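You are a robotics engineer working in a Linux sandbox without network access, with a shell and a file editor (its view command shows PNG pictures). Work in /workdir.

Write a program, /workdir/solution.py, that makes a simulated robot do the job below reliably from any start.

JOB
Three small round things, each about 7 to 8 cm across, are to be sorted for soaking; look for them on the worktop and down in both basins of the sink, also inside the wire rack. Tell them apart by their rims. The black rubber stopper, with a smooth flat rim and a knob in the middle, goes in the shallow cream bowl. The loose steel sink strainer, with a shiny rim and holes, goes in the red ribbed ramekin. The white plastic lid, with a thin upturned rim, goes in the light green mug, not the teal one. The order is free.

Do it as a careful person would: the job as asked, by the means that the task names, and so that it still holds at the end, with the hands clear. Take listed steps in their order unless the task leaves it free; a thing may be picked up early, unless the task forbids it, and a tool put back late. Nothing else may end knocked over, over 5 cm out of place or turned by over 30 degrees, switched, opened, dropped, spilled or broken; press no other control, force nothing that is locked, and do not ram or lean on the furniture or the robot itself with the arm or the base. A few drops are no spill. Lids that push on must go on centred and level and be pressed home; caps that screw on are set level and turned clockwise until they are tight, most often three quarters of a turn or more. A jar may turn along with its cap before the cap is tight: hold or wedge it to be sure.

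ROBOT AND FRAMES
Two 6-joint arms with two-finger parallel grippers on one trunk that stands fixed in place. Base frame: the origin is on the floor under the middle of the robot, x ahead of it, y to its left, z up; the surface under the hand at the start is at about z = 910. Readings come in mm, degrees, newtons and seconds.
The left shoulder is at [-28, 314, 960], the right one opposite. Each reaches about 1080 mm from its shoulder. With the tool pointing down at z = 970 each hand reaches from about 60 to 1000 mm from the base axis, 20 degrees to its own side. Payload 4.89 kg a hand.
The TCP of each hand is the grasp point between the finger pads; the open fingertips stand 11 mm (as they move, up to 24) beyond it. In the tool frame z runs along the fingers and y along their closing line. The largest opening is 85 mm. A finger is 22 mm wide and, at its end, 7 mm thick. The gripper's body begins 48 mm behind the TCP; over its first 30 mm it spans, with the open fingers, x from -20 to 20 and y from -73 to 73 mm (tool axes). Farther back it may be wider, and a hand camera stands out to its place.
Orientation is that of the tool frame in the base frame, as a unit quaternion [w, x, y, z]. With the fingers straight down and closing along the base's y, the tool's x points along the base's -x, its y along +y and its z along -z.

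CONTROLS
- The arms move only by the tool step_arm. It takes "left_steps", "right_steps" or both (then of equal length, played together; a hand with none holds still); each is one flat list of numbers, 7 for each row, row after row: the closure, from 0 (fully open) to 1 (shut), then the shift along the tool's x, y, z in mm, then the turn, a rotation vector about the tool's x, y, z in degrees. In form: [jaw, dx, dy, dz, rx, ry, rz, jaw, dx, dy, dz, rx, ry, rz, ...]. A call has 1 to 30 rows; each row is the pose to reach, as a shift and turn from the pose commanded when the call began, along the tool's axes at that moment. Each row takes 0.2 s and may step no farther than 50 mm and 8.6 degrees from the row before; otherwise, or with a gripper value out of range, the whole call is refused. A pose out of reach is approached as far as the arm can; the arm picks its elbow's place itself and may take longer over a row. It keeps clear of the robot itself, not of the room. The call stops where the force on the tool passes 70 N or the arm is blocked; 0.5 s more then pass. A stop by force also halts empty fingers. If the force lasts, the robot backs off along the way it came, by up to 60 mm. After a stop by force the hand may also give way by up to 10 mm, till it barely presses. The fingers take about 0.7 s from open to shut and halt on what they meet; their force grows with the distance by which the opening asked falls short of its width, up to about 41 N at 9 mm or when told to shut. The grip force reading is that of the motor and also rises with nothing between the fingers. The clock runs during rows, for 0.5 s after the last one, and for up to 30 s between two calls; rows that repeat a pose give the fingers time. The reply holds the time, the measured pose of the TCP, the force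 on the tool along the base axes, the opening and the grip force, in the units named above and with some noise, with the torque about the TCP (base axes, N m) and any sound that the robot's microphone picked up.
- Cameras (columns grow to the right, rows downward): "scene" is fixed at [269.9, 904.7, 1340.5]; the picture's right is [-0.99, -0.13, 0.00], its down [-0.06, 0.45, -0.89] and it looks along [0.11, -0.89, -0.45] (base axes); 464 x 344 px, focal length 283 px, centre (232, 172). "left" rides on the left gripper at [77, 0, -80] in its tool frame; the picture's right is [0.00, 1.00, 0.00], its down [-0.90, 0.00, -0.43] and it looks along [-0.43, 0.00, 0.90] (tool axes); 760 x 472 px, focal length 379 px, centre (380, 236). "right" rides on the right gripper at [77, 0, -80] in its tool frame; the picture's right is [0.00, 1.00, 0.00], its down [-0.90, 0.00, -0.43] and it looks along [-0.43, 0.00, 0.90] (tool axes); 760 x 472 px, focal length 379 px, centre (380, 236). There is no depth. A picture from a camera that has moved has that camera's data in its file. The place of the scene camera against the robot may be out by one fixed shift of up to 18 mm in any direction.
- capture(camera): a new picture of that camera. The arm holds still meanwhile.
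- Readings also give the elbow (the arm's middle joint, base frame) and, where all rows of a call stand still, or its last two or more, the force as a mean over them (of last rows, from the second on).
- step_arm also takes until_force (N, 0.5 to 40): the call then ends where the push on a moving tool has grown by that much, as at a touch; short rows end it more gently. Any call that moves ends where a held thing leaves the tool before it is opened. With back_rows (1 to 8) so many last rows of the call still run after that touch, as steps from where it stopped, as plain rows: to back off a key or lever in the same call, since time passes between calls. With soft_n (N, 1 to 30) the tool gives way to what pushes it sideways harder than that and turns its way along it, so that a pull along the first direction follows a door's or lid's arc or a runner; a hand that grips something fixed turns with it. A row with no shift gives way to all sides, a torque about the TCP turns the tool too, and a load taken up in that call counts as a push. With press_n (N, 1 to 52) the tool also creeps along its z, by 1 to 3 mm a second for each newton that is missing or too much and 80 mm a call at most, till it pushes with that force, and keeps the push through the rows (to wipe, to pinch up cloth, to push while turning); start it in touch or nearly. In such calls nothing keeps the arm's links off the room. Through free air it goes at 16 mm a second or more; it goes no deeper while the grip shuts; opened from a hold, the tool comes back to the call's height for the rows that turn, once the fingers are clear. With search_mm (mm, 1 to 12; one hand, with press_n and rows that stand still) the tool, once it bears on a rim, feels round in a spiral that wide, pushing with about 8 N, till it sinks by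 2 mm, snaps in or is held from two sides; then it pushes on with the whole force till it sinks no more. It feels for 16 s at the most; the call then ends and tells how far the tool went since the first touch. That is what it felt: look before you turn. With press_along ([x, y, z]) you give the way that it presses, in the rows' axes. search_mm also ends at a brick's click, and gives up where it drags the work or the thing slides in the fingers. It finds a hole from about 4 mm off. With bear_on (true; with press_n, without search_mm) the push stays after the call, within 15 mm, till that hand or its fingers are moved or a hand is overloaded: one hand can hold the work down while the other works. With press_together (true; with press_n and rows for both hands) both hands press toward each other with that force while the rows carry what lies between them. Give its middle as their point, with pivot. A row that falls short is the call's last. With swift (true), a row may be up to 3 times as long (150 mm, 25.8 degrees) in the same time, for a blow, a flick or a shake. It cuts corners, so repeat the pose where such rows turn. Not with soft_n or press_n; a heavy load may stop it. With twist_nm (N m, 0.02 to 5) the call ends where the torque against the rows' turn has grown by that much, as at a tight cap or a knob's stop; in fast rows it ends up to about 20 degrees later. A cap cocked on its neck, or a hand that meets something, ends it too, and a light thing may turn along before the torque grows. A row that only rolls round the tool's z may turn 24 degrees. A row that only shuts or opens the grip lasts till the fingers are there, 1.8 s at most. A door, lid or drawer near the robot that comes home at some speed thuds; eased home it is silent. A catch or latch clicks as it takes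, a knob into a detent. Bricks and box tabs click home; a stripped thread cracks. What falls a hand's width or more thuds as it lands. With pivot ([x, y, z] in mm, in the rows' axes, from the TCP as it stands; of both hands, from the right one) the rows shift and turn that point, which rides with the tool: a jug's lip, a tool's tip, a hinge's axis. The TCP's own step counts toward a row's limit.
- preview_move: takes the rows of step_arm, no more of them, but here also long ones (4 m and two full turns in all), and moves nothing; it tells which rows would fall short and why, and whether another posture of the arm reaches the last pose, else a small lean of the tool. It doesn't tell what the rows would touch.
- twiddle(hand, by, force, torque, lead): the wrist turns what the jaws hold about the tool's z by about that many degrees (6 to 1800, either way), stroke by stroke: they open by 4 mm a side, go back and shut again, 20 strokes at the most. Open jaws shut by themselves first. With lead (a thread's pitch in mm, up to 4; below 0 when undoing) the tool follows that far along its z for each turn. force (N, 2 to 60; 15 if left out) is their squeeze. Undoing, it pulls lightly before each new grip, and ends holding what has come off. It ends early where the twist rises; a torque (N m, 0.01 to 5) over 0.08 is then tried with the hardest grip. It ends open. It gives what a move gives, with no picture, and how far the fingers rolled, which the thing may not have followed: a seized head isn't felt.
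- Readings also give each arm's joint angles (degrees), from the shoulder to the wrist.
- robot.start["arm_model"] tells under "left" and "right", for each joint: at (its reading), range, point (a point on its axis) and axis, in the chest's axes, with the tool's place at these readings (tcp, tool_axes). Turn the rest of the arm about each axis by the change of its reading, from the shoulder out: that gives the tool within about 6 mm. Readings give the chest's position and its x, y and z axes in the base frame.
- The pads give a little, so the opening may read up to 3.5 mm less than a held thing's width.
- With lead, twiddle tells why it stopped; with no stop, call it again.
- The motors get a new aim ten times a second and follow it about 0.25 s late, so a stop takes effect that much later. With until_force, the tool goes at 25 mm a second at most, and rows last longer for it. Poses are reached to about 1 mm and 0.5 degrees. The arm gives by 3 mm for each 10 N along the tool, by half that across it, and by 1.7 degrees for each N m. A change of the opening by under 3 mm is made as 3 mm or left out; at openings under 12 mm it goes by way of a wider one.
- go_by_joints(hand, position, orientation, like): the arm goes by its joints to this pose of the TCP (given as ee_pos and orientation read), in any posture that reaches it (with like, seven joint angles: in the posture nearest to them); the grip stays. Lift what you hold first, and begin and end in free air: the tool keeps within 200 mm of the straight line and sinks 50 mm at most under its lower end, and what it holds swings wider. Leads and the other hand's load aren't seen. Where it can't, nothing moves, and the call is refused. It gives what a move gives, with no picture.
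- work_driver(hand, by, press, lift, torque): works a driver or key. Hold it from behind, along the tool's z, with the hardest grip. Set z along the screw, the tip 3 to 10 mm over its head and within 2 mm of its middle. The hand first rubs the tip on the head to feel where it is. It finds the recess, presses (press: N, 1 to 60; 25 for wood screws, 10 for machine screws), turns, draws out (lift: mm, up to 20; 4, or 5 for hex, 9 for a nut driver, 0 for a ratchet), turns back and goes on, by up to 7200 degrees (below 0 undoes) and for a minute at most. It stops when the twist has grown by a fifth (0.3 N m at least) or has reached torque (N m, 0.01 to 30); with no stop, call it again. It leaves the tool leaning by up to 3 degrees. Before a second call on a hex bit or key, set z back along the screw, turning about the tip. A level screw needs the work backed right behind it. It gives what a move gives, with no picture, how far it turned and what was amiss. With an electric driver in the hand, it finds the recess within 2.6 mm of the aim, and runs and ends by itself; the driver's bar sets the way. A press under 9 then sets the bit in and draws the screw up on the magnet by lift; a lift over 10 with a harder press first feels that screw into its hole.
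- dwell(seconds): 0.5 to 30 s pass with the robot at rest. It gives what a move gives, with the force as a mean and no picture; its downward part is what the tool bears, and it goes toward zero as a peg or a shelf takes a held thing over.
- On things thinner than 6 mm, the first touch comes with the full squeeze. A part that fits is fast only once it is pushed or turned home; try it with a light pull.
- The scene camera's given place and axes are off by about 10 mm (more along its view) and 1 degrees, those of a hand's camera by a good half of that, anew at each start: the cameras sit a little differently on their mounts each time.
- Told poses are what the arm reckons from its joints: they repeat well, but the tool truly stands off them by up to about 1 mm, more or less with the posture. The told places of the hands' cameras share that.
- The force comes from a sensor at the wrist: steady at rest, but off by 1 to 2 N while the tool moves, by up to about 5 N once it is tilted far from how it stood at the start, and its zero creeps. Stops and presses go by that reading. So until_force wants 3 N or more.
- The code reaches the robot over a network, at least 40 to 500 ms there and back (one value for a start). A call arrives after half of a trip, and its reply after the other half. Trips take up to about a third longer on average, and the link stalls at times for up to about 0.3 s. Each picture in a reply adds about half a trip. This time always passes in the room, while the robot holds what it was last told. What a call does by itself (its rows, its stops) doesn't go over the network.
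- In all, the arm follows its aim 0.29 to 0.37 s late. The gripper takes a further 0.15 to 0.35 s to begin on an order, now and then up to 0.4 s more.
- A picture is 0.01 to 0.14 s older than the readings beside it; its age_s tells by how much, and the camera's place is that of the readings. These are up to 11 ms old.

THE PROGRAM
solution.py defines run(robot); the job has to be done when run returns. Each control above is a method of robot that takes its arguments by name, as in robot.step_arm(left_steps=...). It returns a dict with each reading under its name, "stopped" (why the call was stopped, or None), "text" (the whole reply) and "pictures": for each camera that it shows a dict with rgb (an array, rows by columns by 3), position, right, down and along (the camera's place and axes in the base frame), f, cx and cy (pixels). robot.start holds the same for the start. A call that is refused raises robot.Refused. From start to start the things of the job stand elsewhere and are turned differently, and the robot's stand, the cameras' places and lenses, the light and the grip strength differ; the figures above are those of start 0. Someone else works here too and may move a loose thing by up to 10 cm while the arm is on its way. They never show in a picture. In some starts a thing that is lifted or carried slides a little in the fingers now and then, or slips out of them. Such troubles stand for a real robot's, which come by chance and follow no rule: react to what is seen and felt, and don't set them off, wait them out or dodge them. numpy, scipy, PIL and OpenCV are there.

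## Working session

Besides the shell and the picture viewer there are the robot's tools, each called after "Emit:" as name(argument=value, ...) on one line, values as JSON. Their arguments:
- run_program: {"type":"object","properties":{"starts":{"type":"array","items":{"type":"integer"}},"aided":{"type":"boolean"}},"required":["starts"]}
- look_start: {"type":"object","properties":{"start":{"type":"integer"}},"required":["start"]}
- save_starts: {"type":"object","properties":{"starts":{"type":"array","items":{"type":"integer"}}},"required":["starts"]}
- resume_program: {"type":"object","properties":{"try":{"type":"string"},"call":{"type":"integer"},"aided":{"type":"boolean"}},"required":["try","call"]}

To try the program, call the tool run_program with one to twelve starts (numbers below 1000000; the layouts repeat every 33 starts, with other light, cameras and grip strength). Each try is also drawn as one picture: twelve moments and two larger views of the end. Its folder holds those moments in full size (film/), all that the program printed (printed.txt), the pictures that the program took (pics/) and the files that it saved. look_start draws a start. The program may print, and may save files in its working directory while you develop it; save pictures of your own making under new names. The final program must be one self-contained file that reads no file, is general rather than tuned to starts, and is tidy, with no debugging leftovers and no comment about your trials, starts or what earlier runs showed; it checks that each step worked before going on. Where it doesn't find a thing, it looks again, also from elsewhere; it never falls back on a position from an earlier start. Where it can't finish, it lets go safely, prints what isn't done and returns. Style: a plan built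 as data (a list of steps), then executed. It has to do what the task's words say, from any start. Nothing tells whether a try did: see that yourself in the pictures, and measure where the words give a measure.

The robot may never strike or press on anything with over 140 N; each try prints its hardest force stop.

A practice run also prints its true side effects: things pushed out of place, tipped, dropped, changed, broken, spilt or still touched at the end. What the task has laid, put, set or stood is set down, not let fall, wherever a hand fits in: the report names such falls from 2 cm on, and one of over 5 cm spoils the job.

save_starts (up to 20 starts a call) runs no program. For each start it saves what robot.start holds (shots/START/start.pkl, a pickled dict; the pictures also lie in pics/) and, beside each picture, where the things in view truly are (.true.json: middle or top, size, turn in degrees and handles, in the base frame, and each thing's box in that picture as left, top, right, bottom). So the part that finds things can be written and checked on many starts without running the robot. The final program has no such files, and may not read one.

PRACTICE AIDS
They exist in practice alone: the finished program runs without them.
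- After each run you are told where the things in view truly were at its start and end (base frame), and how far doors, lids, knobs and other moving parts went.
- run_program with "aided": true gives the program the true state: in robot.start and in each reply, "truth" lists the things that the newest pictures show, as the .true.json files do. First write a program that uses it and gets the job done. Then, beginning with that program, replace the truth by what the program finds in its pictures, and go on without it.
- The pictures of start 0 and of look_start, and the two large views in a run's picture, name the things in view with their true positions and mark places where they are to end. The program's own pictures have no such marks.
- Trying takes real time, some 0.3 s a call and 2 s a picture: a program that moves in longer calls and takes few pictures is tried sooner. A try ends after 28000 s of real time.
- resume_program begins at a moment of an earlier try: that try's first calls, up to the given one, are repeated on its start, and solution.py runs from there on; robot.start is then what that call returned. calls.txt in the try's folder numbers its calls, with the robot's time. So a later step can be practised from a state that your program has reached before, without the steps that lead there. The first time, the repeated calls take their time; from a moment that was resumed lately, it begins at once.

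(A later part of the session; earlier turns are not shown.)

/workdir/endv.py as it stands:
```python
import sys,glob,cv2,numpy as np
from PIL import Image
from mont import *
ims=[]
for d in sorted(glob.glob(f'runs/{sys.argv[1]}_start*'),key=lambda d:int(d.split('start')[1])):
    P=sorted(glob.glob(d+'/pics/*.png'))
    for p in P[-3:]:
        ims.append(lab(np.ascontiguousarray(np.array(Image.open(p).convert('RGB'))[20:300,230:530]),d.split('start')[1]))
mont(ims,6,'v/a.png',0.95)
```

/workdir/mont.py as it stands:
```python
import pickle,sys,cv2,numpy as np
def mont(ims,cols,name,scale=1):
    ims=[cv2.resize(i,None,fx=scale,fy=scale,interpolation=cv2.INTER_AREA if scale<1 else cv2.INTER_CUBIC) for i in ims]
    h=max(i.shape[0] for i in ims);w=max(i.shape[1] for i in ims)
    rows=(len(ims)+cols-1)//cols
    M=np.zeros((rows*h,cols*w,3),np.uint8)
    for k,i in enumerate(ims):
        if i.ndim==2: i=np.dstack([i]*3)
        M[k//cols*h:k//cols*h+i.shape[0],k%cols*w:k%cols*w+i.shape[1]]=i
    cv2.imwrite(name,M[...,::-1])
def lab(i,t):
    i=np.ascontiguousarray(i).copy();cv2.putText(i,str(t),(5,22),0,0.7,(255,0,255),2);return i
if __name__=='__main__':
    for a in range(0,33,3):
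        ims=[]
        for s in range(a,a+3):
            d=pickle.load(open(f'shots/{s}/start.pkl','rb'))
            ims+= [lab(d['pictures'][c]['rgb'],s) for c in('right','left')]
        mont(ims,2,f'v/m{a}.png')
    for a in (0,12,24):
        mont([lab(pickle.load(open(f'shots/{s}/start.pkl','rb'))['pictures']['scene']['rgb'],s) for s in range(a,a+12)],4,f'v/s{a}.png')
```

Emit:
run_program(starts=[9000,9001,9002,9003,9004,9005,9006,9007,9008,9009,9010,9011])

```text
start 9000: the program ran to its end; ended at 376 s after 112 calls; force stops 0; side effects: none; picture: runs/043_start9000/film.png
truly, at the start (base frame, mm): sink stopper middle [716.0, 624.0, 650.0], turned -163.0 degrees; cream bowl middle [748.0, -165.0, 932.0], turned -108.0 degrees; sink strainer middle [738.0, 73.0, 671.0], turned -90.0 degrees; ramekin middle [465.0, -616.0, 933.0], turned 142.0 degrees; plastic lid middle [418.0, -79.0, 915.0], turned 174.0 degrees; green mug middle [609.0, -413.0, 955.0], turned 128.0 degrees
truly, at the end (base frame, mm): cream bowl middle [748.0, -165.0, 932.0], turned -108.0 degrees; sink strainer middle [466.0, -616.0, 951.0], turned -179.0 degrees; ramekin middle [465.0, -616.0, 933.0], turned 142.0 degrees; plastic lid middle [620.0, -427.0, 922.0], turned 151.0 degrees; green mug middle [609.0, -413.0, 955.0], turned 128.0 degrees
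truly, parts that move: dishwasher program dial turns from 0 (shut) to 240 (open) degrees: 0 at the start, 0 to 0 on the way, 0 at the end; tap lever turns from 0 (shut) to 30 (open) degrees: -0 at the start, -0 to -0 on the way, -0 at the end; temperature collar turns from 0 (shut) to 90 (open) degrees: -0 at the start, -0 to -0 on the way, -0 at the end; tap spout turns from 0 (shut) to 60 (open) degrees: 0 at the start, 0 to 0 on the way, 0 at the end; grinding plate turns from 0 (shut) to 360 (open) degrees: 0 at the start, 0 to 0 on the way, 0 at the end; left sink cupboard door turns from 0 (shut) to 108 (open) degrees: 0 at the start, 0 to 0 on the way, 0 at the end; disposer button slides from 0 (shut) to 5 (open) mm: -0 at the start, -0 to -0 on the way, -0 at the end; right sink cupboard door turns from 0 (shut) to 108 (open) degrees: 0 at the start, 0 to 0 on the way, 0 at the end
the fingers missed the plastic lid
the plastic lid is in the light green mug
the sink stopper is in the cream bowl
the sink strainer is in the red ramekin

start 9001: the program ran to its end; ended at 326 s after 100 calls; force stops 0; side effects: none; picture: runs/043_start9001/film.png
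truly, at the start (base frame, mm): sink stopper middle [503.0, 345.0, 650.0], turned -146.0 degrees; cream bowl middle [618.0, -318.0, 932.0], turned 41.0 degrees; sink strainer middle [637.0, -27.0, 671.0], turned -90.0 degrees; ramekin middle [324.0, -524.0, 933.0], turned -93.0 degrees; plastic lid middle [334.0, -137.0, 915.0], turned 86.0 degrees; green mug middle [613.0, -536.0, 955.0], turned -80.0 degrees
truly, at the end (base frame, mm): sink stopper middle [619.0, -317.0, 929.0], turned -178.0 degrees; cream bowl middle [618.0, -318.0, 932.0], turned 41.0 degrees; sink strainer middle [326.0, -528.0, 951.0], turned -161.0 degrees; ramekin middle [323.0, -526.0, 933.0], turned -92.0 degrees; plastic lid middle [610.0, -518.0, 922.0], turned 48.0 degrees; green mug middle [613.0, -536.0, 955.0], turned -80.0 degrees
truly, parts that move: tap lever turns from 0 (shut) to 30 (open) degrees: -0 at the start, -0 to -0 on the way, -0 at the end; temperature collar turns from 0 (shut) to 90 (open) degrees: -0 at the start, -0 to -0 on the way, -0 at the end; tap spout turns from 0 (shut) to 60 (open) degrees: 0 at the start, 0 to 0 on the way, 0 at the end; grinding plate turns from 0 (shut) to 360 (open) degrees: 0 at the start, 0 to 0 on the way, 0 at the end
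the plastic lid is in the light green mug
the sink stopper is in the cream bowl
the sink strainer is in the red ramekin

start 9002: the program ran to its end; ended at 354 s after 105 calls; force stops 0; side effects: none; picture: runs/043_start9002/film.png
truly, at the start (base frame, mm): sink stopper middle [640.0, 380.0, 650.0], turned 53.0 degrees; cream bowl middle [676.0, -235.0, 932.0], turned -27.0 degrees; sink strainer middle [687.0, 23.0, 671.0], turned -90.0 degrees; ramekin middle [337.0, -511.0, 933.0], turned 103.0 degrees; plastic lid middle [504.0, -447.0, 915.0], turned -134.0 degrees; green mug middle [666.0, -519.0, 955.0], turned -91.0 degrees
truly, at the end (base frame, mm): sink stopper middle [674.0, -234.0, 929.0], turned 83.0 degrees; cream bowl middle [676.0, -235.0, 932.0], turned -28.0 degrees; sink strainer middle [338.0, -511.0, 951.0], turned -136.0 degrees; ramekin middle [337.0, -511.0, 933.0], turned 102.0 degrees; green mug middle [666.0, -519.0, 955.0], turned -91.0 degrees
truly, parts that move: tap lever turns from 0 (shut) to 30 (open) degrees: -0 at the start, -0 to -0 on the way, -0 at the end; temperature collar turns from 0 (shut) to 90 (open) degrees: -0 at the start, -0 to -0 on the way, -0 at the end; tap spout turns from 0 (shut) to 60 (open) degrees: 0 at the start, 0 to 0 on the way, 0 at the end; grinding plate turns from 0 (shut) to 360 (open) degrees: 0 at the start, 0 to 0 on the way, 0 at the end
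the plastic lid is in the light green mug
the sink stopper is in the cream bowl
the sink strainer is in the red ramekin

start 9003: the program ran to its end; ended at 378 s after 101 calls; force stops 0; side effects: none; picture: runs/043_start9003/film.png
truly, at the start (base frame, mm): sink stopper middle [584.0, 269.0, 650.0], turned -114.0 degrees; cream bowl middle [393.0, -586.0, 932.0], turned 99.0 degrees; sink strainer middle [687.0, -177.0, 671.0], turned -90.0 degrees; ramekin middle [428.0, -858.0, 933.0], turned -150.0 degrees; plastic lid middle [437.0, -386.0, 915.0], turned 55.0 degrees; green mug middle [672.0, -759.0, 955.0], turned 10.0 degrees
truly, at the end (base frame, mm): sink stopper middle [392.0, -584.0, 929.0], turned 155.0 degrees; cream bowl middle [393.0, -586.0, 932.0], turned 99.0 degrees; sink strainer middle [429.0, -858.0, 951.0], turned -90.0 degrees; ramekin middle [428.0, -858.0, 933.0], turned -149.0 degrees; green mug middle [672.0, -759.0, 955.0], turned 10.0 degrees
truly, parts that move: tap lever turns from 0 (shut) to 30 (open) degrees: -0 at the start, -0 to -0 on the way, -0 at the end; temperature collar turns from 0 (shut) to 90 (open) degrees: -0 at the start, -0 to -0 on the way, -0 at the end; tap spout turns from 0 (shut) to 60 (open) degrees: 0 at the start, 0 to 0 on the way, 0 at the end; grinding plate turns from 0 (shut) to 360 (open) degrees: 0 at the start, 0 to 0 on the way, 0 at the end
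the plastic lid is in the light green mug
the sink stopper is in the cream bowl
the sink strainer is in the red ramekin

start 9004: the program ran to its end; ended at 428 s after 116 calls; force stops 0; side effects: none; picture: runs/043_start9004/film.png
truly, at the start (base frame, mm): sink stopper middle [947.0, 423.0, 650.0], turned -65.0 degrees; cream bowl middle [750.0, -378.0, 932.0], turned -90.0 degrees; sink strainer middle [837.0, 23.0, 671.0], turned -90.0 degrees; ramekin middle [521.0, -297.0, 933.0], turned 71.0 degrees; plastic lid middle [754.0, -241.0, 915.0], turned -95.0 degrees; green mug middle [778.0, -557.0, 955.0], turned -76.0 degrees
truly, at the end (base frame, mm): sink stopper middle [665.0, -416.0, 929.0], turned 170.0 degrees; cream bowl middle [664.0, -417.0, 932.0], turned -91.0 degrees; sink strainer middle [521.0, -297.0, 951.0], turned -11.0 degrees; ramekin middle [520.0, -297.0, 933.0], turned 70.0 degrees; green mug middle [779.0, -557.0, 955.0], turned -77.0 degrees
truly, parts that move: tap lever turns from 0 (shut) to 30 (open) degrees: -0 at the start, -0 to -0 on the way, -0 at the end; temperature collar turns from 0 (shut) to 90 (open) degrees: -0 at the start, -0 to -0 on the way, -0 at the end; tap spout turns from 0 (shut) to 60 (open) degrees: 0 at the start, 0 to 0 on the way, 0 at the end; soap pump slides from 0 (shut) to 13 (open) mm: -0 at the start, -0 to -0 on the way, -0 at the end; grinding plate turns from 0 (shut) to 360 (open) degrees: 0 at the start, 0 to 0 on the way, 0 at the end
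the cream bowl is not where it was
the sink strainer slipped out of the fingers
the plastic lid is in the light green mug
the sink stopper is in the cream bowl
the sink strainer is in the red ramekin

start 9005: the program ran to its end; ended at 356 s after 105 calls; force stops 0; side effects: none; picture: runs/043_start9005/film.png
truly, at the start (base frame, mm): sink stopper middle [663.0, 477.0, 650.0], turned 92.0 degrees; cream bowl middle [663.0, -213.0, 932.0], turned -177.0 degrees; sink strainer middle [587.0, 123.0, 671.0], turned -90.0 degrees; ramekin middle [260.0, -432.0, 933.0], turned 112.0 degrees; plastic lid middle [257.0, -132.0, 915.0], turned 87.0 degrees; green mug middle [466.0, -488.0, 955.0], turned -158.0 degrees; juice glass middle [750.0, -360.0, 956.0], turned -90.0 degrees; serving spoon middle [411.0, 95.0, 742.0], turned -128.0 degrees
truly, at the end (base frame, mm): sink stopper middle [664.0, -213.0, 929.0], turned 107.0 degrees; cream bowl middle [663.0, -213.0, 932.0], turned -176.0 degrees; sink strainer middle [260.0, -433.0, 951.0], turned 180.0 degrees; ramekin middle [260.0, -432.0, 933.0], turned 112.0 degrees; plastic lid middle [484.0, -481.0, 922.0], turned 30.0 degrees; green mug middle [466.0, -488.0, 955.0], turned -158.0 degrees; tap spout middle [730.0, 438.0, 1233.0], turned to 0.0 degrees (shut 0.0, open 60.0)
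truly, parts that move: tap spout turns from 0 (shut) to 60 (open) degrees: 0 at the start, 0 to 0 on the way, 0 at the end; tap lever turns from 0 (shut) to 30 (open) degrees: -0 at the start, -0 to -0 on the way, -0 at the end; temperature collar turns from 0 (shut) to 90 (open) degrees: -0 at the start, -0 to -0 on the way, -0 at the end; grinding plate turns from 0 (shut) to 360 (open) degrees: 0 at the start, 0 to 0 on the way, 0 at the end; disposer button slides from 0 (shut) to 5 (open) mm: -0 at the start, -0 to -0 on the way, -0 at the end
the plastic lid is in the light green mug
the sink stopper is in the cream bowl
the sink strainer is in the red ramekin

start 9006: the program ran to its end; ended at 354 s after 102 calls; force stops 0; side effects: none; picture: runs/043_start9006/film.png
truly, at the start (base frame, mm): sink stopper middle [655.0, 800.0, 650.0], turned 120.0 degrees; cream bowl middle [676.0, -85.0, 932.0], turned -109.0 degrees; sink strainer middle [687.0, 223.0, 671.0], turned -90.0 degrees; ramekin middle [470.0, -491.0, 933.0], turned 177.0 degrees; plastic lid middle [456.0, -162.0, 915.0], turned -104.0 degrees; green mug middle [628.0, -329.0, 955.0], turned -170.0 degrees
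truly, at the end (base frame, mm): sink stopper middle [676.0, -85.0, 929.0], turned 44.0 degrees; cream bowl middle [676.0, -85.0, 932.0], turned -109.0 degrees; sink strainer middle [471.0, -491.0, 951.0], turned -180.0 degrees; ramekin middle [470.0, -491.0, 933.0], turned 177.0 degrees; plastic lid middle [647.0, -326.0, 922.0], turned -115.0 degrees; green mug middle [628.0, -329.0, 955.0], turned -170.0 degrees
truly, parts that move: tap lever turns from 0 (shut) to 30 (open) degrees: -0 at the start, -0 to -0 on the way, -0 at the end; temperature collar turns from 0 (shut) to 90 (open) degrees: -0 at the start, -0 to -0 on the way, -0 at the end; tap spout turns from 0 (shut) to 60 (open) degrees: 0 at the start, 0 to 0 on the way, 0 at the end; soap pump slides from 0 (shut) to 13 (open) mm: -0 at the start, -0 to -0 on the way, -0 at the end; grinding plate turns from 0 (shut) to 360 (open) degrees: 0 at the start, 0 to 0 on the way, 0 at the end; disposer button slides from 0 (shut) to 5 (open) mm: -0 at the start, -0 to -0 on the way, -0 at the end
the plastic lid is in the light green mug
the sink stopper is in the cream bowl
the sink strainer is in the red ramekin

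start 9007: the program ran to its end; ended at 392 s after 114 calls; force stops 0; side effects: none; picture: runs/043_start9007/film.png
truly, at the start (base frame, mm): sink stopper middle [773.0, 424.0, 650.0], turned 123.0 degrees; cream bowl middle [823.0, -372.0, 932.0], turned 146.0 degrees; sink strainer middle [837.0, -77.0, 671.0], turned -90.0 degrees; ramekin middle [515.0, -544.0, 933.0], turned 128.0 degrees; plastic lid middle [656.0, -228.0, 915.0], turned 175.0 degrees; green mug middle [819.0, -695.0, 955.0], turned 28.0 degrees
truly, at the end (base frame, mm): sink stopper middle [913.0, -340.0, 929.0], turned 3.0 degrees; cream bowl middle [914.0, -340.0, 932.0], turned 146.0 degrees; sink strainer middle [516.0, -544.0, 951.0], turned -107.0 degrees; ramekin middle [515.0, -544.0, 933.0], turned 128.0 degrees; green mug middle [819.0, -695.0, 955.0], turned 28.0 degrees
truly, parts that move: dishwasher program dial turns from 0 (shut) to 240 (open) degrees: 0 at the start, 0 to 0 on the way, 0 at the end; temperature collar turns from 0 (shut) to 90 (open) degrees: -0 at the start, -0 to -0 on the way, -0 at the end; tap spout turns from 0 (shut) to 60 (open) degrees: 0 at the start, 0 to 0 on the way, 0 at the end; grinding plate turns from 0 (shut) to 360 (open) degrees: 0 at the start, 0 to 0 on the way, 0 at the end; left sink cupboard door turns from 0 (shut) to 108 (open) degrees: 0 at the start, 0 to 0 on the way, 0 at the end; disposer button slides from 0 (shut) to 5 (open) mm: -0 at the start, -0 to -0 on the way, -0 at the end; right sink cupboard door turns from 0 (shut) to 108 (open) degrees: 0 at the start, 0 to 0 on the way, 0 at the end
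the plastic lid is in the light green mug
the sink stopper is in the cream bowl
the sink strainer is in the red ramekin

start 9008: the program ran to its end; ended at 365 s after 105 calls; force stops 0; side effects: none; picture: runs/043_start9008/film.png
truly, at the start (base frame, mm): sink stopper middle [657.0, 442.0, 650.0], turned 174.0 degrees; cream bowl middle [746.0, -297.0, 932.0], turned 56.0 degrees; sink strainer middle [737.0, -27.0, 671.0], turned -90.0 degrees; ramekin middle [442.0, -571.0, 933.0], turned 39.0 degrees; plastic lid middle [511.0, -235.0, 915.0], turned -140.0 degrees; green mug middle [648.0, -608.0, 955.0], turned -20.0 degrees
truly, at the end (base frame, mm): sink stopper middle [746.0, -297.0, 929.0], turned 22.0 degrees; cream bowl middle [746.0, -297.0, 932.0], turned 56.0 degrees; sink strainer middle [442.0, -571.0, 951.0], turned -150.0 degrees; ramekin middle [442.0, -571.0, 933.0], turned 39.0 degrees; green mug middle [648.0, -608.0, 955.0], turned -21.0 degrees
truly, parts that move: dishwasher program dial turns from 0 (shut) to 240 (open) degrees: 0 at the start, 0 to 0 on the way, 0 at the end; tap lever turns from 0 (shut) to 30 (open) degrees: -0 at the start, -0 to -0 on the way, -0 at the end; temperature collar turns from 0 (shut) to 90 (open) degrees: -0 at the start, -0 to -0 on the way, -0 at the end; tap spout turns from 0 (shut) to 60 (open) degrees: 0 at the start, 0 to 0 on the way, 0 at the end; grinding plate turns from 0 (shut) to 360 (open) degrees: 0 at the start, 0 to 0 on the way, 0 at the end; left sink cupboard door turns from 0 (shut) to 108 (open) degrees: 0 at the start, 0 to 0 on the way, 0 at the end; disposer button slides from 0 (shut) to 5 (open) mm: -0 at the start, -0 to -0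 on the way, -0 at the end; right sink cupboard door turns from 0 (shut) to 108 (open) degrees: 0 at the start, 0 to 0 on the way, 0 at the end
the plastic lid is in the light green mug
the sink stopper is in the cream bowl
the sink strainer is in the red ramekin

start 9009: the program ran to its end; ended at 352 s after 100 calls; force stops 0; side effects: none; picture: runs/043_start9009/film.png
truly, at the start (base frame, mm): sink stopper middle [512.0, 368.0, 650.0], turned -121.0 degrees; cream bowl middle [662.0, -295.0, 932.0], turned -148.0 degrees; sink strainer middle [637.0, -27.0, 671.0], turned -90.0 degrees; ramekin middle [352.0, -557.0, 933.0], turned -38.0 degrees; plastic lid middle [383.0, -438.0, 915.0], turned -111.0 degrees; green mug middle [623.0, -609.0, 955.0], turned 180.0 degrees; serving spoon middle [461.0, -55.0, 742.0], turned -128.0 degrees
truly, at the end (base frame, mm): sink stopper middle [662.0, -295.0, 929.0], turned -175.0 degrees; cream bowl middle [662.0, -295.0, 932.0], turned -148.0 degrees; sink strainer middle [352.0, -557.0, 951.0], turned -158.0 degrees; ramekin middle [353.0, -556.0, 933.0], turned -37.0 degrees; green mug middle [623.0, -609.0, 955.0], turned 180.0 degrees
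truly, parts that move: disposer button slides from 0 (shut) to 5 (open) mm: -0 at the start, -0 to -0 on the way, -0 at the end; tap lever turns from 0 (shut) to 30 (open) degrees: -0 at the start, -0 to -0 on the way, -0 at the end; temperature collar turns from 0 (shut) to 90 (open) degrees: -0 at the start, -0 to -0 on the way, -0 at the end; tap spout turns from 0 (shut) to 60 (open) degrees: 0 at the start, 0 to 0 on the way, 0 at the end; soap pump slides from 0 (shut) to 13 (open) mm: -0 at the start, -0 to -0 on the way, -0 at the end; grinding plate turns from 0 (shut) to 360 (open) degrees: 0 at the start, 0 to 0 on the way, 0 at the end
the plastic lid is in the light green mug
the sink stopper is in the cream bowl
the sink strainer is in the red ramekin

start 9010: the program ran to its end; ended at 368 s after 115 calls; force stops 0; side effects: none; picture: runs/043_start9010/film.png
truly, at the start (base frame, mm): sink stopper middle [901.0, 427.0, 650.0], turned -48.0 degrees; cream bowl middle [621.0, -220.0, 932.0], turned -90.0 degrees; sink strainer middle [788.0, 23.0, 671.0], turned -90.0 degrees; ramekin middle [471.0, -276.0, 933.0], turned -179.0 degrees; plastic lid middle [429.0, -377.0, 915.0], turned 89.0 degrees; green mug middle [589.0, -604.0, 955.0], turned -33.0 degrees
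truly, at the end (base frame, mm): sink stopper middle [622.0, -218.0, 929.0], turned -93.0 degrees; cream bowl middle [621.0, -220.0, 932.0], turned -90.0 degrees; sink strainer middle [472.0, -275.0, 951.0], turned -120.0 degrees; ramekin middle [471.0, -276.0, 933.0], turned -179.0 degrees; plastic lid middle [575.0, -595.0, 922.0], turned 94.0 degrees; green mug middle [589.0, -604.0, 955.0], turned -33.0 degrees
truly, parts that move: dishwasher program dial turns from 0 (shut) to 240 (open) degrees: 0 at the start, 0 to 0 on the way, 0 at the end; tap lever turns from 0 (shut) to 30 (open) degrees: -0 at the start, -0 to -0 on the way, -0 at the end; temperature collar turns from 0 (shut) to 90 (open) degrees: -0 at the start, -0 to -0 on the way, -0 at the end; tap spout turns from 0 (shut) to 60 (open) degrees: 0 at the start, 0 to 0 on the way, 0 at the end; grinding plate turns from 0 (shut) to 360 (open) degrees: 0 at the start, 0 to 0 on the way, 0 at the end; right sink cupboard door turns from 0 (shut) to 108 (open) degrees: 0 at the start, 0 to 0 on the way, 0 at the end
the fingers missed the plastic lid
the plastic lid is in the light green mug
the sink stopper is in the cream bowl
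the sink strainer is in the red ramekin

start 9011: the program ran to its end; ended at 349 s after 100 calls; force stops 0; side effects: none; picture: runs/043_start9011/film.png
truly, at the start (base frame, mm): sink stopper middle [547.0, 312.0, 650.0], turned 121.0 degrees; cream bowl middle [676.0, -415.0, 932.0], turned 75.0 degrees; sink strainer middle [737.0, -127.0, 671.0], turned -90.0 degrees; ramekin middle [477.0, -546.0, 933.0], turned -108.0 degrees; plastic lid middle [393.0, -171.0, 915.0], turned -151.0 degrees; green mug middle [654.0, -634.0, 955.0], turned 160.0 degrees
truly, at the end (base frame, mm): sink stopper middle [675.0, -415.0, 929.0], turned 70.0 degrees; cream bowl middle [676.0, -415.0, 932.0], turned 75.0 degrees; sink strainer middle [476.0, -547.0, 951.0], turned -157.0 degrees; ramekin middle [477.0, -546.0, 933.0], turned -108.0 degrees; green mug middle [654.0, -634.0, 955.0], turned 160.0 degrees
truly, parts that move: tap lever turns from 0 (shut) to 30 (open) degrees: -0 at the start, -0 to -0 on the way, -0 at the end; temperature collar turns from 0 (shut) to 90 (open) degrees: -0 at the start, -0 to -0 on the way, -0 at the end; tap spout turns from 0 (shut) to 60 (open) degrees: 0 at the start, 0 to 0 on the way, 0 at the end; grinding plate turns from 0 (shut) to 360 (open) degrees: 0 at the start, 0 to 0 on the way, 0 at the end; disposer button slides from 0 (shut) to 5 (open) mm: -0 at the start, -0 to -0 on the way, -0 at the end
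the plastic lid is in the light green mug
the sink stopper is in the cream bowl
the sink strainer is in the red ramekin
```

```bash
cd /workdir && python3 endv.py 043
```

```text
(no output)
```

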